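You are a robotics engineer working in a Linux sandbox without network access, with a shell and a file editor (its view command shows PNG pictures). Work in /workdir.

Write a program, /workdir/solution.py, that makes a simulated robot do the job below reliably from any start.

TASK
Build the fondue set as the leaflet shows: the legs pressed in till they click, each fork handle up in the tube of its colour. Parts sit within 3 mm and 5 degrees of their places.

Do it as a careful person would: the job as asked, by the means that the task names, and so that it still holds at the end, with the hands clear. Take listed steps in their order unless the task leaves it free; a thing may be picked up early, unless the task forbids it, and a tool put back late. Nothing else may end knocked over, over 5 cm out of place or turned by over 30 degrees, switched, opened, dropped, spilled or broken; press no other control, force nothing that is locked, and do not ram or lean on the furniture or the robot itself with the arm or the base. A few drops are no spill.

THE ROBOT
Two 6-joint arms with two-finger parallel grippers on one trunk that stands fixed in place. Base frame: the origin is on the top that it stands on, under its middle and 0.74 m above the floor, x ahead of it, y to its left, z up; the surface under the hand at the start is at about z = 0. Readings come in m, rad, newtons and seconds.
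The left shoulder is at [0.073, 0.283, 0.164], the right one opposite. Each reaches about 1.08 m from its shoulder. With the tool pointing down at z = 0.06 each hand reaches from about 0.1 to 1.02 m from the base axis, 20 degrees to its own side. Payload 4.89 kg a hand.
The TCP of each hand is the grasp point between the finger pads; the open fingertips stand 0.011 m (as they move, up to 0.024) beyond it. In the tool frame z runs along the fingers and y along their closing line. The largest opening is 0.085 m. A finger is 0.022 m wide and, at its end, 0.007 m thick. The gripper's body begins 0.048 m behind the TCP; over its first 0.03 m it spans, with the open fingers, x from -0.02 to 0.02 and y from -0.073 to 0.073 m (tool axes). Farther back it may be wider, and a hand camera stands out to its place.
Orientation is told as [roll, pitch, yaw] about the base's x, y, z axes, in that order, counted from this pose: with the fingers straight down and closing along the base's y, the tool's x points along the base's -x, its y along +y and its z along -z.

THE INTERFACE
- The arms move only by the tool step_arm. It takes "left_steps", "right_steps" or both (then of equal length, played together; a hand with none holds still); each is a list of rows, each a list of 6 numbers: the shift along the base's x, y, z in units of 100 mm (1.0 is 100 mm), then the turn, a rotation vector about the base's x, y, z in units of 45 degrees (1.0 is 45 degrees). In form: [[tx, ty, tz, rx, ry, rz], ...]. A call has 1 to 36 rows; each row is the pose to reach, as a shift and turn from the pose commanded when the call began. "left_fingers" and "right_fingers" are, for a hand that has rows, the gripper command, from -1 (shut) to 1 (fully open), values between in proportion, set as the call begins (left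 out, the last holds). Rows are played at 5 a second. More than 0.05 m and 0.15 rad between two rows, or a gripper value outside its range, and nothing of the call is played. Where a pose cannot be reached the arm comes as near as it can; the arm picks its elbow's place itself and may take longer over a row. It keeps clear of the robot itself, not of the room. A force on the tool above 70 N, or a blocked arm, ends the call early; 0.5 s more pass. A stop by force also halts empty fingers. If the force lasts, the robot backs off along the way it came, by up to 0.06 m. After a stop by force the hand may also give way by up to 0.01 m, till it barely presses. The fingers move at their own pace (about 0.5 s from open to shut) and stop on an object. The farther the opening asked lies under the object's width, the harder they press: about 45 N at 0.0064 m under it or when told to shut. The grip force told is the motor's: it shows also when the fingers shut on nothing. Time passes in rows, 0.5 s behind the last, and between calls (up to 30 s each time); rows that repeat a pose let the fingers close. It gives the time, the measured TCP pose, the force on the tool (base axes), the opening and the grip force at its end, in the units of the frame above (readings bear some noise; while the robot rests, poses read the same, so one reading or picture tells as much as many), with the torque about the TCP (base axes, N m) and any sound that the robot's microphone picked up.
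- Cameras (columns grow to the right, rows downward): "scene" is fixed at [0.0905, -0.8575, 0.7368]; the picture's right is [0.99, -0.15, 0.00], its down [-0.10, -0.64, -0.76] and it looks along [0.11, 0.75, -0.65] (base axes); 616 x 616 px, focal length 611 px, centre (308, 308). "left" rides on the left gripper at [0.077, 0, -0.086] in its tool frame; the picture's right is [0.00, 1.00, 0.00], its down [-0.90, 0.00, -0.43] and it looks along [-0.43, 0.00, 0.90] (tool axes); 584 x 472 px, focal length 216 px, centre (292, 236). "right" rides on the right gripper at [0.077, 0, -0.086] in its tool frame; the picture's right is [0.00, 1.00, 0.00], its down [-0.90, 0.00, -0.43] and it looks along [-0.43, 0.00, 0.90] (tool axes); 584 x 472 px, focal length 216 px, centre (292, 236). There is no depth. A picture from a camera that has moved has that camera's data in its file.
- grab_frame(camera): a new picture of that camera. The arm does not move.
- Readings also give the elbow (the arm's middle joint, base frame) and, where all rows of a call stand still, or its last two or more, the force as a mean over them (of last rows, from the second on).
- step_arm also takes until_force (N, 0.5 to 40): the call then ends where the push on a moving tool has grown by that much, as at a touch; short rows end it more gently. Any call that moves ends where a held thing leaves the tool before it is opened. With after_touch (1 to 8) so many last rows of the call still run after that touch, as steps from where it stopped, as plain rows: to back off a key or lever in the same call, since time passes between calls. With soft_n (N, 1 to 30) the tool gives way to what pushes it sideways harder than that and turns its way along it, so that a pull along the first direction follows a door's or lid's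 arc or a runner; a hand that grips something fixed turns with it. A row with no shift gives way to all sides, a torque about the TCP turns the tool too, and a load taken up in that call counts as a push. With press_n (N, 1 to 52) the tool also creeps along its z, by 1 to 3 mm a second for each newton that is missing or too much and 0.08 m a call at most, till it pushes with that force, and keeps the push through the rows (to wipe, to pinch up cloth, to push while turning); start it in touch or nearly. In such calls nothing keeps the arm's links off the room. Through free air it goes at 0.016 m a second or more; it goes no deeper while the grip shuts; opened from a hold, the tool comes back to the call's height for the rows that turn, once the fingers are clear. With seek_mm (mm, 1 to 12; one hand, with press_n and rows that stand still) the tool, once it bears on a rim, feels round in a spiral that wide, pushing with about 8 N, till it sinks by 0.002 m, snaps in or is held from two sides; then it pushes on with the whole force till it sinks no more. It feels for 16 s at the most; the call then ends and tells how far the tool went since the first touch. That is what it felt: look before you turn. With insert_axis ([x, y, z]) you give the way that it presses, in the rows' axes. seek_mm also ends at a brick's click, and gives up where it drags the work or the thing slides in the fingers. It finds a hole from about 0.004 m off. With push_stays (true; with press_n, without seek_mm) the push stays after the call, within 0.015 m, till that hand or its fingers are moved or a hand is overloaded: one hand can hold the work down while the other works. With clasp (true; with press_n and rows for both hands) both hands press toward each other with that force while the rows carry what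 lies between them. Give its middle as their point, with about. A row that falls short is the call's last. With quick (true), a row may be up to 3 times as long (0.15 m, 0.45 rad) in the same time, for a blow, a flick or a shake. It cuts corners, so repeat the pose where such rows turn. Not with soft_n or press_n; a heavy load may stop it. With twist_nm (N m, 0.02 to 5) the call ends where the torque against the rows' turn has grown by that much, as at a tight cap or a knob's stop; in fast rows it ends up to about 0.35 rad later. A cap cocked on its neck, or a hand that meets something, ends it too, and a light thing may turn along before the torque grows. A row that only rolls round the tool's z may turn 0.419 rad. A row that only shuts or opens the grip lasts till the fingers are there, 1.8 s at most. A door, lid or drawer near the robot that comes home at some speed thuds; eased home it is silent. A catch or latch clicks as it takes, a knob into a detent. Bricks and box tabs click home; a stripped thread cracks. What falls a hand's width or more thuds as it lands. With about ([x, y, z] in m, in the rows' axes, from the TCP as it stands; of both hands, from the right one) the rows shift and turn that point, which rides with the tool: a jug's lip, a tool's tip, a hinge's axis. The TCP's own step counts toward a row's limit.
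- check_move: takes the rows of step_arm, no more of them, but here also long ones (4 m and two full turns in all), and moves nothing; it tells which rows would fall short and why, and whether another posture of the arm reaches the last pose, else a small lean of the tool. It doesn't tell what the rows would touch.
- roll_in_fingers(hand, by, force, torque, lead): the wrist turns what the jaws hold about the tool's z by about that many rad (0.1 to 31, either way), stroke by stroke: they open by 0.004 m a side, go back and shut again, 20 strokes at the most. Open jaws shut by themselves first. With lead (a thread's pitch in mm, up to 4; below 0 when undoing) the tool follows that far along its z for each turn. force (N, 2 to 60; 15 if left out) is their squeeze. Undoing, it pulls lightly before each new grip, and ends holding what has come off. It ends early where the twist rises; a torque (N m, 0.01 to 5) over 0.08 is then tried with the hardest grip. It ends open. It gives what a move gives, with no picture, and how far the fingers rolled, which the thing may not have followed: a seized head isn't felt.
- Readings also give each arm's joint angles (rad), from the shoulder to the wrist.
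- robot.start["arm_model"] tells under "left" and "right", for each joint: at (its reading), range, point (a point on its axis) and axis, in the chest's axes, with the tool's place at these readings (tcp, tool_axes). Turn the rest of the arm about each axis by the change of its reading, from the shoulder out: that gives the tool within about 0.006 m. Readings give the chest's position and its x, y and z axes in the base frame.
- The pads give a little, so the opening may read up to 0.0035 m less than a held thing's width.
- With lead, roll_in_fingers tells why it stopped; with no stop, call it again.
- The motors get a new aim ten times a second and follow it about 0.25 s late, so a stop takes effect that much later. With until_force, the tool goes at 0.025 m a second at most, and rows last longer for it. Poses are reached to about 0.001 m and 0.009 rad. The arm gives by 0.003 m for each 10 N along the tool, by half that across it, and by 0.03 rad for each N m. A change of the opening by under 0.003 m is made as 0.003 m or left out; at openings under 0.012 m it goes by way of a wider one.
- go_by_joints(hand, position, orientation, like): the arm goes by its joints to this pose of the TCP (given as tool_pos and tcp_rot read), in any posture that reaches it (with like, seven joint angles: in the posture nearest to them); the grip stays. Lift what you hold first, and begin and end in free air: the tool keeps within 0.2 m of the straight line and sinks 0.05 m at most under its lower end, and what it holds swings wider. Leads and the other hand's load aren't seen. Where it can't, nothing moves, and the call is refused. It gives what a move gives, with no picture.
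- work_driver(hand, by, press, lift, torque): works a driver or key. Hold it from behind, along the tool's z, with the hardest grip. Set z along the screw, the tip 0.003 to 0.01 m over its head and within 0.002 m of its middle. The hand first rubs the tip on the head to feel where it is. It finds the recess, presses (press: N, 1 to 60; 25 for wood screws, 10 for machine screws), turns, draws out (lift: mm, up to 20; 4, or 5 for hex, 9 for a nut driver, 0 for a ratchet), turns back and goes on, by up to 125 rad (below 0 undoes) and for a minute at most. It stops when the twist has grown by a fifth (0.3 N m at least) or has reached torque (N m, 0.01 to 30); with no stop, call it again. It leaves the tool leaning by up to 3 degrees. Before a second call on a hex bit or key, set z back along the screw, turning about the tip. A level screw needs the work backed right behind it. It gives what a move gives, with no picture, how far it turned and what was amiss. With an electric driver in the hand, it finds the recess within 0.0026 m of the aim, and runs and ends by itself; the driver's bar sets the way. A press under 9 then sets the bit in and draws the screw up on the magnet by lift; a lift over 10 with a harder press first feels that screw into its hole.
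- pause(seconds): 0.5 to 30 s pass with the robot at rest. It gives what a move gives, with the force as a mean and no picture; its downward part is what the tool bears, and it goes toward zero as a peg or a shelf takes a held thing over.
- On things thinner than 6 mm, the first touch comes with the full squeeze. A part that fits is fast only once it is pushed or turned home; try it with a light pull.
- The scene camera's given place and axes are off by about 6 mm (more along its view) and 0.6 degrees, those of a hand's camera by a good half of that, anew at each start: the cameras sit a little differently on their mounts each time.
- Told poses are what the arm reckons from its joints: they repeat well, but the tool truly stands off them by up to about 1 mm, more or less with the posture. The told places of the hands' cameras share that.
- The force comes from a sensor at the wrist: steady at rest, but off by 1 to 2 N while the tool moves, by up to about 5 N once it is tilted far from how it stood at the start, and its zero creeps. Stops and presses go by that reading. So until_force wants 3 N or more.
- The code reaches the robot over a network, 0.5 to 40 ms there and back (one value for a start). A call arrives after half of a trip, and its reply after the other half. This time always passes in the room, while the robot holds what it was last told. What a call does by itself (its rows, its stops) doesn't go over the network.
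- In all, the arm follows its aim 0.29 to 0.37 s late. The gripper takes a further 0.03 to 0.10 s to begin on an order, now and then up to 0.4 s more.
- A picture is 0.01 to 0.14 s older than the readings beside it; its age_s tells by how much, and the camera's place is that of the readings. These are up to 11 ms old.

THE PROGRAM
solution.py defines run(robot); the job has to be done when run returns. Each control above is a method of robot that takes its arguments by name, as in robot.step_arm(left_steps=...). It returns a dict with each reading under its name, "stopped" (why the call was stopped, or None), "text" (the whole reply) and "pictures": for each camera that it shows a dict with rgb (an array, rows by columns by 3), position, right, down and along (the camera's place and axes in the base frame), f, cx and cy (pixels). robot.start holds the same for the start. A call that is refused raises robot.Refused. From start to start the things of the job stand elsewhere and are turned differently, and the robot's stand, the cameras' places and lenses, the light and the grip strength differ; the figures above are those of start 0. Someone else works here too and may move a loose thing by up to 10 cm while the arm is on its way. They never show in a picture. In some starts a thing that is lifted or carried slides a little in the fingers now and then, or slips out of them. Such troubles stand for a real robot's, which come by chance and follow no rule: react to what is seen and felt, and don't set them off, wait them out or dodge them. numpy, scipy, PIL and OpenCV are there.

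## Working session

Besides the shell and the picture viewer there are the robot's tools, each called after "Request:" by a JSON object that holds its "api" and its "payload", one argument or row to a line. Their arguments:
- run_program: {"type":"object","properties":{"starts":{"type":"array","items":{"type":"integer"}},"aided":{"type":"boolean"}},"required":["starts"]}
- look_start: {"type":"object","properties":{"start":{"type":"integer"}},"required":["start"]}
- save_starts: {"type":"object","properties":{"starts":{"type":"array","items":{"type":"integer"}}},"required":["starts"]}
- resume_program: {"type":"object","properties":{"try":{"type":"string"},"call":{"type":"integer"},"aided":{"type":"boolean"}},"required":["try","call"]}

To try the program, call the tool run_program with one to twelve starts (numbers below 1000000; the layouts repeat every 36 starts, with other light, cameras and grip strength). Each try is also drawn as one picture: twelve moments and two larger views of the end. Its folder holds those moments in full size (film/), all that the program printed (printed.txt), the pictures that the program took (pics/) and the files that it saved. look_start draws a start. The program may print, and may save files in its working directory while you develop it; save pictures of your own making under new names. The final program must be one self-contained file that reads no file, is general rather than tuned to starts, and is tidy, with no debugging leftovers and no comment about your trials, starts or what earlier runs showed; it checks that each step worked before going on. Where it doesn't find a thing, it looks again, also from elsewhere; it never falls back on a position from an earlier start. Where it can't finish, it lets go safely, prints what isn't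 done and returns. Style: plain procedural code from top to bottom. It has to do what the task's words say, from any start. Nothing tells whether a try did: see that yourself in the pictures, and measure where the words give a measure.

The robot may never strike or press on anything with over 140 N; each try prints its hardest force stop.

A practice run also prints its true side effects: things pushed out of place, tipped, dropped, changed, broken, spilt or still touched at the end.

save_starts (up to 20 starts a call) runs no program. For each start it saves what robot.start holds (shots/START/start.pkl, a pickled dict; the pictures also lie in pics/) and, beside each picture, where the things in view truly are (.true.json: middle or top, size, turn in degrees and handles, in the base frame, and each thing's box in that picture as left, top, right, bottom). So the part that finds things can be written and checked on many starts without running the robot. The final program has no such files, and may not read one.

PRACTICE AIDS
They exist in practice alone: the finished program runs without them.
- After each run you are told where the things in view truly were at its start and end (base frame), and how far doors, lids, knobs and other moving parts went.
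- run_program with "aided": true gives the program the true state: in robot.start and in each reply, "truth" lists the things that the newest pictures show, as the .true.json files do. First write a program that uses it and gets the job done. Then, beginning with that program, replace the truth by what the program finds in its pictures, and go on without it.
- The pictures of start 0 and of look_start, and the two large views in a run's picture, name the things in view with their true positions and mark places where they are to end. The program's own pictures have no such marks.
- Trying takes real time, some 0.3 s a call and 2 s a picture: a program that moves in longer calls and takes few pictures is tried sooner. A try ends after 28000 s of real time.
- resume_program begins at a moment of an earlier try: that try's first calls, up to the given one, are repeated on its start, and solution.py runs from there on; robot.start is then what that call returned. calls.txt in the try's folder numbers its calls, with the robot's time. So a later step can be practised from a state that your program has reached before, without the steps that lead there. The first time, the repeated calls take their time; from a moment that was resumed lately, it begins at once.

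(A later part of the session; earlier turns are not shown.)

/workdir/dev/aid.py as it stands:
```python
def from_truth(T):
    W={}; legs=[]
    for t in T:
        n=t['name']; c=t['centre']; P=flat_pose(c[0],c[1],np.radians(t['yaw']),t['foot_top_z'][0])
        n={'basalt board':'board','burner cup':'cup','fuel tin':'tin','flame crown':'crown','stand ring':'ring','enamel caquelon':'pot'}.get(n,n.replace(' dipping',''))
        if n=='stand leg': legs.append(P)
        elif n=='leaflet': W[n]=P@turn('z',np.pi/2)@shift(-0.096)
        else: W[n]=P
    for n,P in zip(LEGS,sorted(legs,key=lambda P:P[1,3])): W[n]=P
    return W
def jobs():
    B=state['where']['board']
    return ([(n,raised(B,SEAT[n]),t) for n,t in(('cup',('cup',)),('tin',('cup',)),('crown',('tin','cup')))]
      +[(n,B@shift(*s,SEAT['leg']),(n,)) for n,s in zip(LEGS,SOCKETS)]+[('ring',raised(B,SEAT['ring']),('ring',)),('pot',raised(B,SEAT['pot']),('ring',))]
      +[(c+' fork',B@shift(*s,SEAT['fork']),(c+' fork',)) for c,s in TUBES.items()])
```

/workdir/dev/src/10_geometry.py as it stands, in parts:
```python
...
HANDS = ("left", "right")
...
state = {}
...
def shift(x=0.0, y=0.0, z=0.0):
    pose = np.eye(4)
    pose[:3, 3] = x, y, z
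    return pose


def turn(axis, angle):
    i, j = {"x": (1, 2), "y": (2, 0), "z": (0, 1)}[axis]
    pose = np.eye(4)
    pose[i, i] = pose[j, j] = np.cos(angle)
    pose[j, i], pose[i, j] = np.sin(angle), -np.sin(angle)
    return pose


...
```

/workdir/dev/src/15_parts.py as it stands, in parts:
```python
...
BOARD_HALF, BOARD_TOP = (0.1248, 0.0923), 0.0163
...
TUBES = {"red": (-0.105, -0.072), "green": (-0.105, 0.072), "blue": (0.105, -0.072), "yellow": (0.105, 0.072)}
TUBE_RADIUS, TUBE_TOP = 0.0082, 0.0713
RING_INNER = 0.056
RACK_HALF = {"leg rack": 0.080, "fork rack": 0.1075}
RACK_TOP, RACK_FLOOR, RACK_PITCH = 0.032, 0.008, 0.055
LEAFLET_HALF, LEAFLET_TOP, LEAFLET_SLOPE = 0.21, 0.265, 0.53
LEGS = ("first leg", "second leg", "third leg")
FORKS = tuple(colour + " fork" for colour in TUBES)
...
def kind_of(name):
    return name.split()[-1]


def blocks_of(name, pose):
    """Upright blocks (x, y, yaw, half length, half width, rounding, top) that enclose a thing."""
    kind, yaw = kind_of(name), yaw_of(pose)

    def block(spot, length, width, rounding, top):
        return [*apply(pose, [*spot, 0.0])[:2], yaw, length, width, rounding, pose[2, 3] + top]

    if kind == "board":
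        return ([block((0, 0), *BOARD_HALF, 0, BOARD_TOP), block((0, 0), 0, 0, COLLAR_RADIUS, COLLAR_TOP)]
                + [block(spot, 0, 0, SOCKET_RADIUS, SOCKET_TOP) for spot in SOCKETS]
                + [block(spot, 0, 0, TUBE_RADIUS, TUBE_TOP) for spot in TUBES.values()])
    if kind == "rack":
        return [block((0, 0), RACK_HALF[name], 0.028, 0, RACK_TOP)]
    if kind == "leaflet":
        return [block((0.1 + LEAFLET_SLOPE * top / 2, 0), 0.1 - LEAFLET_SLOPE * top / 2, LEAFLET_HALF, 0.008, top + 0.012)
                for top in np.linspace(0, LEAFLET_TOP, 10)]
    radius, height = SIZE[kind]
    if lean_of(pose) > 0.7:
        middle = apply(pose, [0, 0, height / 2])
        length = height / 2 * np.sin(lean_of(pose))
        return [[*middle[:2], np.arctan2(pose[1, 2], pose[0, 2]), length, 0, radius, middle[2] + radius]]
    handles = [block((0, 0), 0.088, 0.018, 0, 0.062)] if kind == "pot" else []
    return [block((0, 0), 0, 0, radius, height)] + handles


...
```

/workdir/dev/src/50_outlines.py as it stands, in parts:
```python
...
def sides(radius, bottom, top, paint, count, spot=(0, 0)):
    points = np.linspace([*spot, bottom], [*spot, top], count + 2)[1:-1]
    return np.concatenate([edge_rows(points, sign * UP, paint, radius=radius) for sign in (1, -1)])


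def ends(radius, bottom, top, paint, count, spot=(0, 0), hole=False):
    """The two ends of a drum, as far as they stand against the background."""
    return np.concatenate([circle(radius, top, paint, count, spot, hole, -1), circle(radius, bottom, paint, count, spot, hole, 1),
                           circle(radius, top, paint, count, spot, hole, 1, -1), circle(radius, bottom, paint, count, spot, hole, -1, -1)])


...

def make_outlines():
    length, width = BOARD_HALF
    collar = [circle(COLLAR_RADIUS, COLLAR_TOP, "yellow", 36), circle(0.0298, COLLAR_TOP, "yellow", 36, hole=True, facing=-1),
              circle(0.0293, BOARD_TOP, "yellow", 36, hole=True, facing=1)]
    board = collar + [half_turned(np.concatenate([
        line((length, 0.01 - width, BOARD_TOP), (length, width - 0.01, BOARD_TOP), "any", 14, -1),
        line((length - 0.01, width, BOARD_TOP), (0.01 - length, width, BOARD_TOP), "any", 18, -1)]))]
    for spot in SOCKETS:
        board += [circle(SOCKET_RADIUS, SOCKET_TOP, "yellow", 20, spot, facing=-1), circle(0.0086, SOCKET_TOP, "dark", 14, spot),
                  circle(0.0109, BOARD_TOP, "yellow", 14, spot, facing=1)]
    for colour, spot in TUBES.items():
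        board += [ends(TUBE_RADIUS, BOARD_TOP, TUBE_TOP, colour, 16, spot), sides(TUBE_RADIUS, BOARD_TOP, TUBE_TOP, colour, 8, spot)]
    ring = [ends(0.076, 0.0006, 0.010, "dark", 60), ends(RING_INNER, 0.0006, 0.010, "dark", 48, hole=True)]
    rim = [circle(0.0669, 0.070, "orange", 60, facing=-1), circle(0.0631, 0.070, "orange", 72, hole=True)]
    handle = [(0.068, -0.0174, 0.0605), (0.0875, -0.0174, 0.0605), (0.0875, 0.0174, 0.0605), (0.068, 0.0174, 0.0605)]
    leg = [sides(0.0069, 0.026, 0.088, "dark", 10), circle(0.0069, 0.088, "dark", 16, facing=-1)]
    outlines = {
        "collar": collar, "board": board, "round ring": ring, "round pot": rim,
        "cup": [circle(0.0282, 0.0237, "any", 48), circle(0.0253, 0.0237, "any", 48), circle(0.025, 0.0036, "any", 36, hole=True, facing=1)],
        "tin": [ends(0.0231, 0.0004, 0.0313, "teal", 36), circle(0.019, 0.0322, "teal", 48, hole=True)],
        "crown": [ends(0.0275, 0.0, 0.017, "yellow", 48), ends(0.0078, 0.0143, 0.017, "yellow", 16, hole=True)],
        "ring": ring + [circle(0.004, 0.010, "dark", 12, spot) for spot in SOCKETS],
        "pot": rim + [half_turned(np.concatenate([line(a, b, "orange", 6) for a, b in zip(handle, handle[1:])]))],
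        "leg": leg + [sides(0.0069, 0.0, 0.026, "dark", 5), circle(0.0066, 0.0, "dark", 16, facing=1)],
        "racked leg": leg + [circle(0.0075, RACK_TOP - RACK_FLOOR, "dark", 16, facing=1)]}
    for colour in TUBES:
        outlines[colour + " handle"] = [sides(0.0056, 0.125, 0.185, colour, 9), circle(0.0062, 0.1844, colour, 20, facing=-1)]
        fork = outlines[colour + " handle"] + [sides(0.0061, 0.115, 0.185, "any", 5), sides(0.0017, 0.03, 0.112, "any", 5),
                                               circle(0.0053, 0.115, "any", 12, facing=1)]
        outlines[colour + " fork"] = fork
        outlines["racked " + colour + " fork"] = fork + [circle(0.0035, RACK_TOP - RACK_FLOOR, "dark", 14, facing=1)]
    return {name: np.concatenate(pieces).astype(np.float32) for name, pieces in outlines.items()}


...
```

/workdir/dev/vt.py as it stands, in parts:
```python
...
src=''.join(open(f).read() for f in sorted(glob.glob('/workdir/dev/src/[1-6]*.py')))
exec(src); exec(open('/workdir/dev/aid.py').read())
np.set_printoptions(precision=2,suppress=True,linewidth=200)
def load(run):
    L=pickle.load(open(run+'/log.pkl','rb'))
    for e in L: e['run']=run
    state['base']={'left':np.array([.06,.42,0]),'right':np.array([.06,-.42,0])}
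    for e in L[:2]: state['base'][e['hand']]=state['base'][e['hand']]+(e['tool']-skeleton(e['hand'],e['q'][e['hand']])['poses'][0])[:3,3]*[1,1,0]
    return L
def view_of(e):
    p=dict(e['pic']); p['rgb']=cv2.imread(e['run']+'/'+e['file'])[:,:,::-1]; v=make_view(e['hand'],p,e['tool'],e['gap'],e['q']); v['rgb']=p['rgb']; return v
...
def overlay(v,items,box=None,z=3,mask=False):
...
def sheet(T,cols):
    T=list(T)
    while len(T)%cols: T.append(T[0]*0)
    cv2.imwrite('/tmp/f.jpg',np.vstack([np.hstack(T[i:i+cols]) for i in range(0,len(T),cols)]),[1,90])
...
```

Request:
{"api": "run_program", "payload": {
  "starts": [36,37,38,39,40,41,42,43,44,45,46,47],
  "aided": true
}}

```text
start 36: the program ran to its end; ended at 26 s after 12 calls; force stops 0; side effects: none; picture: runs/008_start36/film.png
truly, at the start (base frame, m): basalt board middle [0.359, -0.024, 0.036], turned -90.0 degrees; burner cup middle [0.209, -0.418, 0.012], turned 70.0 degrees; fuel tin middle [0.125, 0.031, 0.016], turned -59.0 degrees; flame crown middle [0.114, -0.153, 0.009], turned -116.0 degrees; stand ring middle [0.443, 0.234, 0.005], turned -90.0 degrees; enamel caquelon middle [0.377, -0.283, 0.035], turned -98.0 degrees; green dipping fork middle [0.315, 0.384, 0.101], turned -73.0 degrees; blue dipping fork middle [0.367, 0.401, 0.101], turned -73.0 degrees; yellow dipping fork middle [0.42, 0.417, 0.101], turned -73.0 degrees; red dipping fork middle [0.473, 0.433, 0.101], turned -73.0 degrees; stand leg middle [0.177, 0.284, 0.057], turned 124.0 degrees; stand leg middle [0.207, 0.238, 0.057], turned 124.0 degrees; stand leg middle [0.238, 0.192, 0.057], turned 124.0 degrees; leaflet middle [0.596, -0.134, 0.133], turned -86.0 degrees; fork rack middle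 [0.394, 0.409, 0.016], turned 17.0 degrees; leg rack middle [0.207, 0.238, 0.016], turned -56.0 degrees
truly, at the end (base frame, m): basalt board middle [0.359, -0.024, 0.036], turned -90.0 degrees; burner cup middle [0.209, -0.418, 0.012], turned 70.0 degrees; fuel tin middle [0.125, 0.031, 0.016], turned -59.0 degrees; flame crown middle [0.114, -0.153, 0.009], turned -116.0 degrees; stand ring middle [0.443, 0.234, 0.005], turned -90.0 degrees; enamel caquelon middle [0.377, -0.283, 0.035], turned -98.0 degrees; green dipping fork middle [0.315, 0.384, 0.101], turned -73.0 degrees; blue dipping fork middle [0.367, 0.401, 0.101], turned -73.0 degrees; yellow dipping fork middle [0.42, 0.417, 0.101], turned -73.0 degrees; red dipping fork middle [0.473, 0.433, 0.101], turned -73.0 degrees; stand leg middle [0.177, 0.284, 0.057], turned 124.0 degrees; stand leg middle [0.207, 0.238, 0.057], turned 124.0 degrees; stand leg middle [0.238, 0.192, 0.057], turned 124.0 degrees; fork rack middle [0.394, 0.409, 0.016], turned 17.0 degrees; leg rack middle [0.207, 0.238, 0.016], turned -56.0 degrees; leaflet middle [0.596, -0.134, 0.133], turned -86.0 degrees

start 37: the program ran to its end; ended at 26 s after 12 calls; force stops 0; side effects: none; picture: runs/008_start37/film.png
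truly, at the start (base frame, m): basalt board middle [0.124, -0.192, 0.036], turned 93.0 degrees; burner cup middle [0.374, -0.135, 0.012], turned 63.0 degrees; fuel tin middle [0.234, -0.463, 0.016], turned -81.0 degrees; flame crown middle [0.463, -0.28, 0.009], turned -154.0 degrees; stand ring middle [0.372, 0.087, 0.005], turned -75.0 degrees; enamel caquelon middle [0.392, -0.52, 0.035], turned -2.0 degrees; green dipping fork middle [0.149, 0.292, 0.101], turned -100.0 degrees; blue dipping fork middle [0.204, 0.283, 0.101], turned -100.0 degrees; yellow dipping fork middle [0.258, 0.274, 0.101], turned -100.0 degrees; red dipping fork middle [0.31, 0.264, 0.101], turned -100.0 degrees; stand leg middle [0.208, 0.183, 0.057], turned 81.0 degrees; stand leg middle [0.199, 0.129, 0.057], turned 81.0 degrees; stand leg middle [0.19, 0.074, 0.057], turned 81.0 degrees; leaflet middle [0.629, -0.135, 0.133], turned -92.0 degrees
truly, at the end (base frame, m): basalt board middle [0.124, -0.192, 0.036], turned 93.0 degrees; burner cup middle [0.374, -0.135, 0.012], turned 63.0 degrees; fuel tin middle [0.234, -0.463, 0.016], turned -81.0 degrees; flame crown middle [0.463, -0.28, 0.009], turned -154.0 degrees; stand ring middle [0.372, 0.087, 0.005], turned -75.0 degrees; enamel caquelon middle [0.392, -0.52, 0.035], turned -2.0 degrees; green dipping fork middle [0.149, 0.292, 0.101], turned -100.0 degrees; blue dipping fork middle [0.204, 0.283, 0.101], turned -100.0 degrees; yellow dipping fork middle [0.258, 0.274, 0.101], turned -100.0 degrees; red dipping fork middle [0.31, 0.264, 0.101], turned -100.0 degrees; stand leg middle [0.208, 0.183, 0.057], turned 81.0 degrees; stand leg middle [0.199, 0.129, 0.057], turned 81.0 degrees; stand leg middle [0.19, 0.074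, 0.057], turned 81.0 degrees; fork rack middle [0.231, 0.278, 0.016], turned -10.0 degrees; leg rack middle [0.199, 0.129, 0.016], turned -99.0 degrees; leaflet middle [0.629, -0.135, 0.133], turned -92.0 degrees

start 38: the program ran to its end; ended at 26 s after 13 calls; force stops 0; side effects: none; picture: runs/008_start38/film.png
truly, at the start (base frame, m): basalt board middle [0.284, 0.196, 0.036], turned -175.0 degrees; burner cup middle [0.152, -0.18, 0.012], turned -61.0 degrees; flame crown middle [0.122, -0.297, 0.009], turned -148.0 degrees; stand ring middle [0.436, 0.419, 0.005], turned -100.0 degrees; enamel caquelon middle [0.373, -0.111, 0.035], turned -17.0 degrees; green dipping fork middle [0.334, 0.614, 0.101], turned -103.0 degrees; blue dipping fork middle [0.387, 0.601, 0.101], turned -103.0 degrees; yellow dipping fork middle [0.441, 0.588, 0.101], turned -103.0 degrees; red dipping fork middle [0.495, 0.576, 0.101], turned -103.0 degrees; stand leg middle [0.219, 0.505, 0.057], turned 98.0 degrees; stand leg middle [0.227, 0.45, 0.057], turned 98.0 degrees; stand leg middle [0.235, 0.396, 0.057], turned 98.0 degrees; leaflet middle [0.633, 0.04, 0.133], turned -96.0 degrees; fork rack middle [0.414, 0.595, 0.016], turned -13.0 degrees
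truly, at the end (base frame, m): basalt board middle [0.284, 0.196, 0.036], turned -175.0 degrees; burner cup middle [0.152, -0.18, 0.012], turned -61.0 degrees; fuel tin middle [0.169, 0.018, 0.016], turned -135.0 degrees; flame crown middle [0.122, -0.297, 0.009], turned -148.0 degrees; stand ring middle [0.436, 0.419, 0.005], turned -100.0 degrees; enamel caquelon middle [0.373, -0.111, 0.035], turned -17.0 degrees; green dipping fork middle [0.334, 0.614, 0.101], turned -103.0 degrees; blue dipping fork middle [0.387, 0.601, 0.101], turned -103.0 degrees; yellow dipping fork middle [0.441, 0.588, 0.101], turned -103.0 degrees; red dipping fork middle [0.495, 0.576, 0.101], turned -103.0 degrees; stand leg middle [0.219, 0.505, 0.057], turned 98.0 degrees; stand leg middle [0.227, 0.45, 0.057], turned 98.0 degrees; stand leg middle [0.235, 0.396, 0.057], turned 98.0 degrees; fork rack middle [0.414, 0.595, 0.016], turned -13.0 degrees; leg rack middle [0.227, 0.45, 0.016], turned -82.0 degrees

start 39: the program ran to its end; ended at 26 s after 12 calls; force stops 0; side effects: none; picture: runs/008_start39/film.png
truly, at the start (base frame, m): basalt board middle [0.365, -0.033, 0.036], turned -9.0 degrees; fuel tin middle [0.405, -0.2, 0.016], turned -130.0 degrees; flame crown middle [0.211, -0.439, 0.009], turned -133.0 degrees; stand ring middle [0.321, 0.207, 0.005], turned -83.0 degrees; enamel caquelon middle [0.414, -0.358, 0.035], turned 78.0 degrees; green dipping fork middle [0.275, 0.452, 0.101], turned -121.0 degrees; blue dipping fork middle [0.322, 0.424, 0.101], turned -121.0 degrees; yellow dipping fork middle [0.369, 0.396, 0.101], turned -121.0 degrees; red dipping fork middle [0.417, 0.368, 0.101], turned -121.0 degrees; stand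 leg middle [0.165, 0.267, 0.057], turned 80.0 degrees; stand leg middle [0.156, 0.213, 0.057], turned 80.0 degrees; stand leg middle [0.146, 0.159, 0.057], turned 80.0 degrees; leaflet middle [0.627, -0.056, 0.133], turned -91.0 degrees; fork rack middle [0.346, 0.41, 0.016], turned -31.0 degrees; leg rack middle [0.156, 0.213, 0.016], turned -100.0 degrees
truly, at the end (base frame, m): basalt board middle [0.365, -0.033, 0.036], turned -9.0 degrees; burner cup middle [0.114, -0.275, 0.012], turned -7.0 degrees; fuel tin middle [0.405, -0.2, 0.016], turned -130.0 degrees; flame crown middle [0.211, -0.439, 0.009], turned -133.0 degrees; stand ring middle [0.321, 0.207, 0.005], turned -83.0 degrees; enamel caquelon middle [0.414, -0.358, 0.035], turned 78.0 degrees; green dipping fork middle [0.275, 0.452, 0.101], turned -121.0 degrees; blue dipping fork middle [0.322, 0.424, 0.101], turned -121.0 degrees; yellow dipping fork middle [0.369, 0.396, 0.101], turned -121.0 degrees; red dipping fork middle [0.417, 0.368, 0.101], turned -121.0 degrees; stand leg middle [0.165, 0.267, 0.057], turned 80.0 degrees; stand leg middle [0.156, 0.213, 0.057], turned 80.0 degrees; stand leg middle [0.146, 0.159, 0.057], turned 80.0 degrees; fork rack middle [0.346, 0.41, 0.016], turned -31.0 degrees; leg rack middle [0.156, 0.213, 0.016], turned -100.0 degrees

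start 40: the program ran to its end; ended at 27 s after 13 calls; force stops 0; side effects: none; picture: runs/008_start40/film.png
truly, at the start (base frame, m): basalt board middle [0.345, 0.065, 0.036], turned -92.0 degrees; burner cup middle [0.057, -0.181, 0.012], turned 34.0 degrees; fuel tin middle [0.13, 0.026, 0.016], turned -143.0 degrees; flame crown middle [0.114, -0.281, 0.009], turned -173.0 degrees; stand ring middle [0.329, 0.353, 0.005], turned -52.0 degrees; enamel caquelon middle [0.362, -0.194, 0.035], turned 75.0 degrees; green dipping fork middle [0.282, 0.517, 0.101], turned -94.0 degrees; blue dipping fork middle [0.337, 0.513, 0.101], turned -94.0 degrees; yellow dipping fork middle [0.391, 0.51, 0.101], turned -94.0 degrees; red dipping fork middle [0.446, 0.506, 0.101], turned -94.0 degrees; stand leg middle [0.163, 0.259, 0.057], turned 92.0 degrees; stand leg middle [0.165, 0.204, 0.057], turned 92.0 degrees; stand leg middle [0.167, 0.149, 0.057], turned 92.0 degrees; leaflet middle [0.648, 0.165, 0.133], turned -87.0 degrees; fork rack middle [0.364, 0.511, 0.016], turned -4.0 degrees; leg rack middle [0.165, 0.204, 0.016], turned -88.0 degrees
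truly, at the end (base frame, m): basalt board middle [0.345, 0.065, 0.036], turned -92.0 degrees; burner cup middle [0.057, -0.181, 0.012], turned 34.0 degrees; fuel tin middle [0.13, 0.026, 0.016], turned -143.0 degrees; flame crown middle [0.114, -0.281, 0.009], turned -173.0 degrees; stand ring middle [0.329, 0.353, 0.005], turned -52.0 degrees; enamel caquelon middle [0.362, -0.194, 0.035], turned 75.0 degrees; green dipping fork middle [0.282, 0.517, 0.101], turned -94.0 degrees; blue dipping fork middle [0.337, 0.513, 0.101], turned -94.0 degrees; yellow dipping fork middle [0.391, 0.51, 0.101], turned -94.0 degrees; red dipping fork middle [0.446, 0.506, 0.101], turned -94.0 degrees; stand leg middle [0.163, 0.259, 0.057], turned 92.0 degrees; stand leg middle [0.165, 0.204, 0.057], turned 92.0 degrees; stand leg middle [0.167, 0.149, 0.057], turned 92.0 degrees; fork rack middle [0.364, 0.511, 0.016], turned -4.0 degrees; leaflet middle [0.648, 0.165, 0.133], turned -87.0 degrees; leg rack middle [0.165, 0.204, 0.016], turned -88.0 degrees

start 41: the program ran to its end; ended at 26 s after 13 calls; force stops 0; side effects: none; picture: runs/008_start41/film.png
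truly, at the start (base frame, m): basalt board middle [0.353, 0.154, 0.036], turned -84.0 degrees; burner cup middle [0.159, 0.074, 0.012], turned -73.0 degrees; fuel tin middle [0.156, -0.122, 0.016], turned 170.0 degrees; flame crown middle [0.162, -0.231, 0.009], turned 113.0 degrees; stand ring middle [0.384, 0.405, 0.005], turned 5.0 degrees; enamel caquelon middle [0.359, -0.199, 0.035], turned -93.0 degrees; green dipping fork middle [0.167, 0.576, 0.101], turned -73.0 degrees; blue dipping fork middle [0.22, 0.592, 0.101], turned -73.0 degrees; yellow dipping fork middle [0.272, 0.608, 0.101], turned -73.0 degrees; red dipping fork middle [0.325, 0.625, 0.101], turned -73.0 degrees; stand leg middle [0.238, 0.459, 0.057], turned 89.0 degrees; stand leg middle [0.238, 0.404, 0.057], turned 89.0 degrees; stand leg middle [0.237, 0.349, 0.057], turned 89.0 degrees; leaflet middle [0.615, 0.195, 0.133], turned -82.0 degrees; leg rack middle [0.238, 0.404, 0.016], turned -91.0 degrees; fork rack middle [0.246, 0.6, 0.016], turned 17.0 degrees
truly, at the end (base frame, m): basalt board middle [0.353, 0.154, 0.036], turned -84.0 degrees; burner cup middle [0.159, 0.074, 0.012], turned -73.0 degrees; fuel tin middle [0.156, -0.122, 0.016], turned 170.0 degrees; flame crown middle [0.162, -0.231, 0.009], turned 113.0 degrees; stand ring middle [0.384, 0.405, 0.005], turned 5.0 degrees; enamel caquelon middle [0.359, -0.199, 0.035], turned -93.0 degrees; green dipping fork middle [0.167, 0.576, 0.101], turned -73.0 degrees; blue dipping fork middle [0.22, 0.592, 0.101], turned -73.0 degrees; yellow dipping fork middle [0.272, 0.608, 0.101], turned -73.0 degrees; red dipping fork middle [0.325, 0.625, 0.101], turned -73.0 degrees; stand leg middle [0.238, 0.459, 0.057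], turned 89.0 degrees; stand leg middle [0.238, 0.404, 0.057], turned 89.0 degrees; stand leg middle [0.237, 0.349, 0.057], turned 89.0 degrees; leg rack middle [0.238, 0.404, 0.016], turned -91.0 degrees; fork rack middle [0.246, 0.6, 0.016], turned 17.0 degrees; leaflet middle [0.615, 0.195, 0.133], turned -82.0 degrees

start 42: the program ran to its end; ended at 26 s after 13 calls; force stops 0; side effects: none; picture: runs/008_start42/film.png
truly, at the start (base frame, m): basalt board middle [0.236, 0.027, 0.036], turned 101.0 degrees; burner cup middle [0.452, -0.064, 0.012], turned -113.0 degrees; fuel tin middle [0.363, -0.389, 0.016], turned 174.0 degrees; flame crown middle [0.253, -0.4, 0.009], turned -9.0 degrees; stand ring middle [0.437, 0.276, 0.005], turned -165.0 degrees; enamel caquelon middle [0.394, -0.234, 0.035], turned -180.0 degrees; green dipping fork middle [0.327, 0.478, 0.101], turned -106.0 degrees; blue dipping fork middle [0.38, 0.462, 0.101], turned -106.0 degrees; yellow dipping fork middle [0.433, 0.447, 0.101], turned -106.0 degrees; red dipping fork middle [0.486, 0.431, 0.101], turned -106.0 degrees; stand leg middle [0.214, 0.348, 0.057], turned 85.0 degrees; stand leg middle [0.209, 0.294, 0.057], turned 85.0 degrees; stand leg middle [0.204, 0.239, 0.057], turned 85.0 degrees; fork rack middle [0.406, 0.455, 0.016], turned -16.0 degrees; leaflet middle [0.656, 0.068, 0.133], turned -92.0 degrees; leg rack middle [0.209, 0.294, 0.016], turned -95.0 degrees
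truly, at the end (base frame, m): basalt board middle [0.236, 0.027, 0.036], turned 101.0 degrees; burner cup middle [0.452, -0.064, 0.012], turned -113.0 degrees; fuel tin middle [0.363, -0.389, 0.016], turned 174.0 degrees; flame crown middle [0.253, -0.4, 0.009], turned -9.0 degrees; stand ring middle [0.437, 0.276, 0.005], turned -165.0 degrees; enamel caquelon middle [0.394, -0.234, 0.035], turned -180.0 degrees; green dipping fork middle [0.327, 0.478, 0.101], turned -106.0 degrees; blue dipping fork middle [0.38, 0.462, 0.101], turned -106.0 degrees; yellow dipping fork middle [0.433, 0.447, 0.101], turned -106.0 degrees; red dipping fork middle [0.486, 0.431, 0.101], turned -106.0 degrees; stand leg middle [0.214, 0.348, 0.057], turned 85.0 degrees; stand leg middle [0.209, 0.294, 0.057], turned 85.0 degrees; stand leg middle [0.204, 0.239, 0.057], turned 85.0 degrees; fork rack middle [0.406, 0.455, 0.016], turned -16.0 degrees; leg rack middle [0.209, 0.294, 0.016], turned -95.0 degrees

start 43: the program ran to its end; ended at 26 s after 12 calls; force stops 0; side effects: none; picture: runs/008_start43/film.png
truly, at the start (base frame, m): basalt board middle [0.351, -0.033, 0.036], turned 164.0 degrees; burner cup middle [0.206, -0.223, 0.012], turned -85.0 degrees; fuel tin middle [0.374, -0.449, 0.016], turned -70.0 degrees; flame crown middle [0.179, -0.306, 0.009], turned -179.0 degrees; stand ring middle [0.381, 0.237, 0.005], turned -93.0 degrees; enamel caquelon middle [0.42, -0.287, 0.035], turned 69.0 degrees; green dipping fork middle [0.23, 0.422, 0.101], turned -107.0 degrees; blue dipping fork middle [0.282, 0.406, 0.101], turned -107.0 degrees; yellow dipping fork middle [0.335, 0.389, 0.101], turned -107.0 degrees; red dipping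 fork middle [0.387, 0.373, 0.101], turned -107.0 degrees; stand leg middle [0.225, 0.245, 0.057], turned 67.0 degrees; stand leg middle [0.203, 0.194, 0.057], turned 67.0 degrees; stand leg middle [0.182, 0.144, 0.057], turned 67.0 degrees; leaflet middle [0.646, -0.044, 0.133], turned -90.0 degrees; fork rack middle [0.309, 0.398, 0.016], turned -17.0 degrees; leg rack middle [0.203, 0.194, 0.016], turned -113.0 degrees
truly, at the end (base frame, m): basalt board middle [0.351, -0.033, 0.036], turned 164.0 degrees; burner cup middle [0.206, -0.223, 0.012], turned -85.0 degrees; fuel tin middle [0.374, -0.449, 0.016], turned -70.0 degrees; flame crown middle [0.179, -0.306, 0.009], turned -179.0 degrees; stand ring middle [0.381, 0.237, 0.005], turned -93.0 degrees; enamel caquelon middle [0.42, -0.287, 0.035], turned 69.0 degrees; green dipping fork middle [0.23, 0.422, 0.101], turned -107.0 degrees; blue dipping fork middle [0.282, 0.406, 0.101], turned -107.0 degrees; yellow dipping fork middle [0.335, 0.389, 0.101], turned -107.0 degrees; red dipping fork middle [0.387, 0.373, 0.101], turned -107.0 degrees; stand leg middle [0.225, 0.245, 0.057], turned 67.0 degrees; stand leg middle [0.203, 0.194, 0.057], turned 67.0 degrees; stand leg middle [0.182, 0.144, 0.057], turned 67.0 degrees; fork rack middle [0.309, 0.398, 0.016], turned -17.0 degrees; leg rack middle [0.203, 0.194, 0.016], turned -113.0 degrees

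start 44: the program ran to its end; ended at 26 s after 12 calls; force stops 0; side effects: none; picture: runs/008_start44/film.png
truly, at the start (base frame, m): basalt board middle [0.349, 0.103, 0.036], turned 180.0 degrees; burner cup middle [0.131, -0.031, 0.012], turned 106.0 degrees; fuel tin middle [0.315, -0.276, 0.016], turned -79.0 degrees; stand ring middle [0.342, 0.331, 0.005], turned -75.0 degrees; enamel caquelon middle [0.39, -0.108, 0.035], turned 156.0 degrees; blue dipping fork middle [0.39, 0.493, 0.101], turned -82.0 degrees; yellow dipping fork middle [0.444, 0.5, 0.101], turned -82.0 degrees; red dipping fork middle [0.499, 0.507, 0.101], turned -82.0 degrees; stand leg middle [0.118, 0.27, 0.057], turned 118.0 degrees; stand leg middle [0.142, 0.22, 0.057], turned 116.0 degrees; stand leg middle [0.166, 0.17, 0.057], turned 116.0 degrees; leaflet middle [0.644, 0.089, 0.133], turned -86.0 degrees
truly, at the end (base frame, m): basalt board middle [0.349, 0.103, 0.036], turned 180.0 degrees; burner cup middle [0.131, -0.031, 0.012], turned 106.0 degrees; fuel tin middle [0.315, -0.276, 0.016], turned -79.0 degrees; flame crown middle [0.056, -0.271, 0.009], turned -39.0 degrees; stand ring middle [0.342, 0.331, 0.005], turned -75.0 degrees; enamel caquelon middle [0.39, -0.108, 0.035], turned 156.0 degrees; green dipping fork middle [0.335, 0.485, 0.101], turned -82.0 degrees; blue dipping fork middle [0.39, 0.493, 0.101], turned -82.0 degrees; yellow dipping fork middle [0.444, 0.5, 0.101], turned -82.0 degrees; red dipping fork middle [0.499, 0.507, 0.101], turned -82.0 degrees; stand leg middle [0.118, 0.27, 0.057], turned 118.0 degrees; stand leg middle [0.142, 0.22, 0.057], turned 116.0 degrees; stand leg middle [0.166, 0.17,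 0.057], turned 116.0 degrees; leg rack middle [0.142, 0.22, 0.016], turned -64.0 degrees; leaflet middle [0.644, 0.089, 0.133], turned -86.0 degrees

start 45: the program ran to its end; ended at 25 s after 12 calls; force stops 0; side effects: none; picture: runs/008_start45/film.png
truly, at the start (base frame, m): basalt board middle [0.213, -0.118, 0.036], turned 167.0 degrees; burner cup middle [0.436, -0.15, 0.012], turned -32.0 degrees; fuel tin middle [0.188, -0.337, 0.016], turned -49.0 degrees; flame crown middle [0.257, -0.451, 0.009], turned 20.0 degrees; stand ring middle [0.378, 0.158, 0.005], turned 121.0 degrees; enamel caquelon middle [0.455, -0.416, 0.035], turned 172.0 degrees; green dipping fork middle [0.322, 0.362, 0.101], turned -104.0 degrees; blue dipping fork middle [0.376, 0.349, 0.101], turned -104.0 degrees; yellow dipping fork middle [0.429, 0.335, 0.101], turned -104.0 degrees; red dipping fork middle [0.483, 0.322, 0.101], turned -104.0 degrees; stand leg middle [0.173, 0.182, 0.057], turned 110.0 degrees; stand leg middle [0.191, 0.13, 0.057], turned 110.0 degrees; stand leg middle [0.21, 0.078, 0.057], turned 110.0 degrees; leaflet middle [0.647, -0.003, 0.133], turned -88.0 degrees; fork rack middle [0.402, 0.342, 0.016], turned -14.0 degrees
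truly, at the end (base frame, m): basalt board middle [0.213, -0.118, 0.036], turned 167.0 degrees; burner cup middle [0.436, -0.15, 0.012], turned -32.0 degrees; fuel tin middle [0.188, -0.337, 0.016], turned -49.0 degrees; flame crown middle [0.257, -0.451, 0.009], turned 20.0 degrees; stand ring middle [0.378, 0.158, 0.005], turned 121.0 degrees; enamel caquelon middle [0.455, -0.416, 0.035], turned 172.0 degrees; green dipping fork middle [0.322, 0.362, 0.101], turned -104.0 degrees; blue dipping fork middle [0.376, 0.349, 0.101], turned -104.0 degrees; yellow dipping fork middle [0.429, 0.335, 0.101], turned -104.0 degrees; red dipping fork middle [0.483, 0.322, 0.101], turned -104.0 degrees; stand leg middle [0.173, 0.182, 0.057], turned 110.0 degrees; stand leg middle [0.191, 0.13, 0.057], turned 110.0 degrees; stand leg middle [0.21, 0.078, 0.057], turned 110.0 degrees; fork rack middle [0.402, 0.342, 0.016], turned -14.0 degrees; leg rack middle [0.191, 0.13, 0.016], turned -70.0 degrees

start 46: the program ran to its end; ended at 26 s after 13 calls; force stops 0; side effects: none; picture: runs/008_start46/film.png
truly, at the start (base frame, m): basalt board middle [0.392, 0.065, 0.036], turned -108.0 degrees; burner cup middle [0.12, 0.017, 0.012], turned 91.0 degrees; fuel tin middle [0.234, -0.186, 0.016], turned 64.0 degrees; flame crown middle [0.237, -0.302, 0.009], turned -142.0 degrees; stand ring middle [0.413, 0.323, 0.005], turned 77.0 degrees; enamel caquelon middle [0.421, -0.195, 0.035], turned -99.0 degrees; green dipping fork middle [0.181, 0.505, 0.101], turned -92.0 degrees; blue dipping fork middle [0.236, 0.502, 0.101], turned -92.0 degrees; yellow dipping fork middle [0.291, 0.5, 0.101], turned -92.0 degrees; red dipping fork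 middle [0.346, 0.498, 0.101], turned -92.0 degrees; stand leg middle [0.156, 0.311, 0.057], turned 121.0 degrees; stand leg middle [0.185, 0.264, 0.057], turned 121.0 degrees; stand leg middle [0.213, 0.216, 0.057], turned 121.0 degrees; leg rack middle [0.185, 0.264, 0.016], turned -59.0 degrees; fork rack middle [0.264, 0.501, 0.016], turned -2.0 degrees; leaflet middle [0.652, 0.106, 0.133], turned -91.0 degrees
truly, at the end (base frame, m): basalt board middle [0.392, 0.065, 0.036], turned -108.0 degrees; burner cup middle [0.12, 0.017, 0.012], turned 91.0 degrees; fuel tin middle [0.234, -0.186, 0.016], turned 64.0 degrees; flame crown middle [0.237, -0.302, 0.009], turned -142.0 degrees; stand ring middle [0.413, 0.323, 0.005], turned 77.0 degrees; enamel caquelon middle [0.421, -0.195, 0.035], turned -99.0 degrees; green dipping fork middle [0.181, 0.505, 0.101], turned -92.0 degrees; blue dipping fork middle [0.236, 0.502, 0.101], turned -92.0 degrees; yellow dipping fork middle [0.291, 0.5, 0.101], turned -92.0 degrees; red dipping fork middle [0.346, 0.498, 0.101], turned -92.0 degrees; stand leg middle [0.156, 0.311, 0.057], turned 121.0 degrees; stand leg middle [0.185, 0.264, 0.057], turned 121.0 degrees; stand leg middle [0.213, 0.216, 0.057], turned 121.0 degrees; fork rack middle [0.264, 0.501, 0.016], turned -2.0 degrees; leg rack middle [0.185, 0.264, 0.016], turned -59.0 degrees; leaflet middle [0.652, 0.106, 0.133], turned -91.0 degrees

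start 47: the program ran to its end; ended at 26 s after 13 calls; force stops 0; side effects: none; picture: runs/008_start47/film.png
truly, at the start (base frame, m): basalt board middle [0.234, -0.059, 0.036], turned -11.0 degrees; fuel tin middle [0.457, -0.06, 0.016], turned -8.0 degrees; flame crown middle [0.148, -0.285, 0.009], turned -118.0 degrees; stand ring middle [0.326, 0.2, 0.005], turned 133.0 degrees; enamel caquelon middle [0.313, -0.347, 0.035], turned 0.0 degrees; green dipping fork middle [0.343, 0.363, 0.101], turned -52.0 degrees; blue dipping fork middle [0.386, 0.397, 0.101], turned -52.0 degrees; yellow dipping fork middle [0.429, 0.432, 0.101], turned -52.0 degrees; red dipping fork middle [0.472, 0.466, 0.101], turned -52.0 degrees; stand leg middle [0.142, 0.212, 0.057], turned 81.0 degrees; stand leg middle [0.134, 0.157, 0.057], turned 81.0 degrees; stand leg middle [0.126, 0.103, 0.057], turned 81.0 degrees; leaflet middle [0.646, -0.054, 0.133], turned -94.0 degrees; fork rack middle [0.408, 0.415, 0.016], turned 38.0 degrees
truly, at the end (base frame, m): basalt board middle [0.234, -0.059, 0.036], turned -11.0 degrees; burner cup middle [0.244, -0.469, 0.012], turned 168.0 degrees; fuel tin middle [0.457, -0.06, 0.016], turned -8.0 degrees; flame crown middle [0.148, -0.285, 0.009], turned -118.0 degrees; stand ring middle [0.326, 0.2, 0.005], turned 133.0 degrees; enamel caquelon middle [0.313, -0.347, 0.035], turned 0.0 degrees; green dipping fork middle [0.343, 0.363, 0.101], turned -52.0 degrees; blue dipping fork middle [0.386, 0.397, 0.101], turned -52.0 degrees; yellow dipping fork middle [0.429, 0.432, 0.101], turned -52.0 degrees; red dipping fork middle [0.472, 0.466, 0.101], turned -52.0 degrees; stand leg middle [0.142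, 0.212, 0.057], turned 81.0 degrees; stand leg middle [0.134, 0.157, 0.057], turned 81.0 degrees; stand leg middle [0.126, 0.103, 0.057], turned 81.0 degrees; fork rack middle [0.408, 0.415, 0.016], turned 38.0 degrees
```

```bash
cd /workdir && python3 - <<'E'
p='dev/src/15_parts.py'; s=open(p).read()
s=s.replace('''RACK_HALF = {"leg rack": 0.080, "fork rack": 0.1075}
RACK_TOP, RACK_FLOOR, RACK_PITCH = 0.032, 0.008, 0.055
LEAFLET_HALF, LEAFLET_TOP, LEAFLET_SLOPE = 0.21, 0.265, 0.53
''','''RACK_RADIUS, RACK_TOP, RACK_FLOOR = 0.037, 0.032, 0.008
LEAFLET_TOP, LEAFLET_SLOPE = 0.28, 0.3
''')
s=s.replace("[block((0, 0), RACK_HALF[name], 0.028, 0, RACK_TOP)]","[block((0, 0), 0, 0, RACK_RADIUS, RACK_TOP - RACK_FLOOR)]")
s=s.replace('''        return [block((0.1 + LEAFLET_SLOPE * top / 2, 0), 0.1 - LEAFLET_SLOPE * top / 2, LEAFLET_HALF, 0.008, top + 0.012)
                for top in np.linspace(0, LEAFLET_TOP, 10)]''','''        return [block((0.15 + LEAFLET_SLOPE * top, 0), 0.15, 1.0, 0, top) for top in np.linspace(0.04, LEAFLET_TOP, 5)]''')
open(p,'w').write(s)
p='dev/src/50_outlines.py'; s=open(p).read()
s=s.replace('''    for colour in TUBES:
        outlines[colour + " handle"]''','''    for colour in TUBES:
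        outlines[colour + " tube"] = [ends(TUBE_RADIUS, BOARD_TOP, TUBE_TOP, colour, 16), sides(TUBE_RADIUS, BOARD_TOP, TUBE_TOP, colour, 8)]
        outlines[colour + " handle"]''')
s=s.replace('''    for colour, spot in TUBES.items():
        board += [ends(TUBE_RADIUS, BOARD_TOP, TUBE_TOP, colour, 16, spot), sides(TUBE_RADIUS, BOARD_TOP, TUBE_TOP, colour, 8, spot)]
''','''    for colour, spot in TUBES.items():
        board += tube(colour, spot)
''')
s=s.replace("[ends(TUBE_RADIUS, BOARD_TOP, TUBE_TOP, colour, 16), sides(TUBE_RADIUS, BOARD_TOP, TUBE_TOP, colour, 8)]","tube(colour, (0, 0))")
s=s.replace('''def make_outlines():''','''def tube(colour, spot):
    return [ends(TUBE_RADIUS, BOARD_TOP, TUBE_TOP, colour, 16, spot), sides(TUBE_RADIUS, BOARD_TOP, TUBE_TOP, colour, 8, spot)]


def make_outlines():''')
open(p,'w').write(s)
p='dev/aid.py'; s=open(p).read()
s=s.replace("        else: W[n]=P\n","        elif 'rack' not in n: W[n]=P\n")
s=s.replace("    return W\n","""    for n in list(W):
        if kind_of(n) in('leg','fork'): W[n+"'s rack"]=W[n]
    return W
""")
s=s.replace("W[n]=P@turn('z',np.pi/2)@shift(-0.096)","W[n]=shift(0.5)")
open(p,'w').write(s)
p='dev/vt.py'; s=open(p).read()
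s=s.replace("    for e in L[:2]: state['base']","    if 'base' in L[0]: state['base']=L[0]['base']; return L\n    for e in L[:2]: state['base']")
open(p,'w').write(s)
E
cat > /tmp/t.py <<'E'
exec(open('/workdir/dev/vt.py').read())
T=[]
for s in (38,44):
    L=load(f'/workdir/runs/008_start{s}'); state['mount']={h:np.eye(4) for h in HANDS}
    T+=[overlay(view_of(e),[],z=1,mask=True)[:400] for e in L]
sheet(T,3)
E
python3 /tmp/t.py
```

```text
(no output)
```

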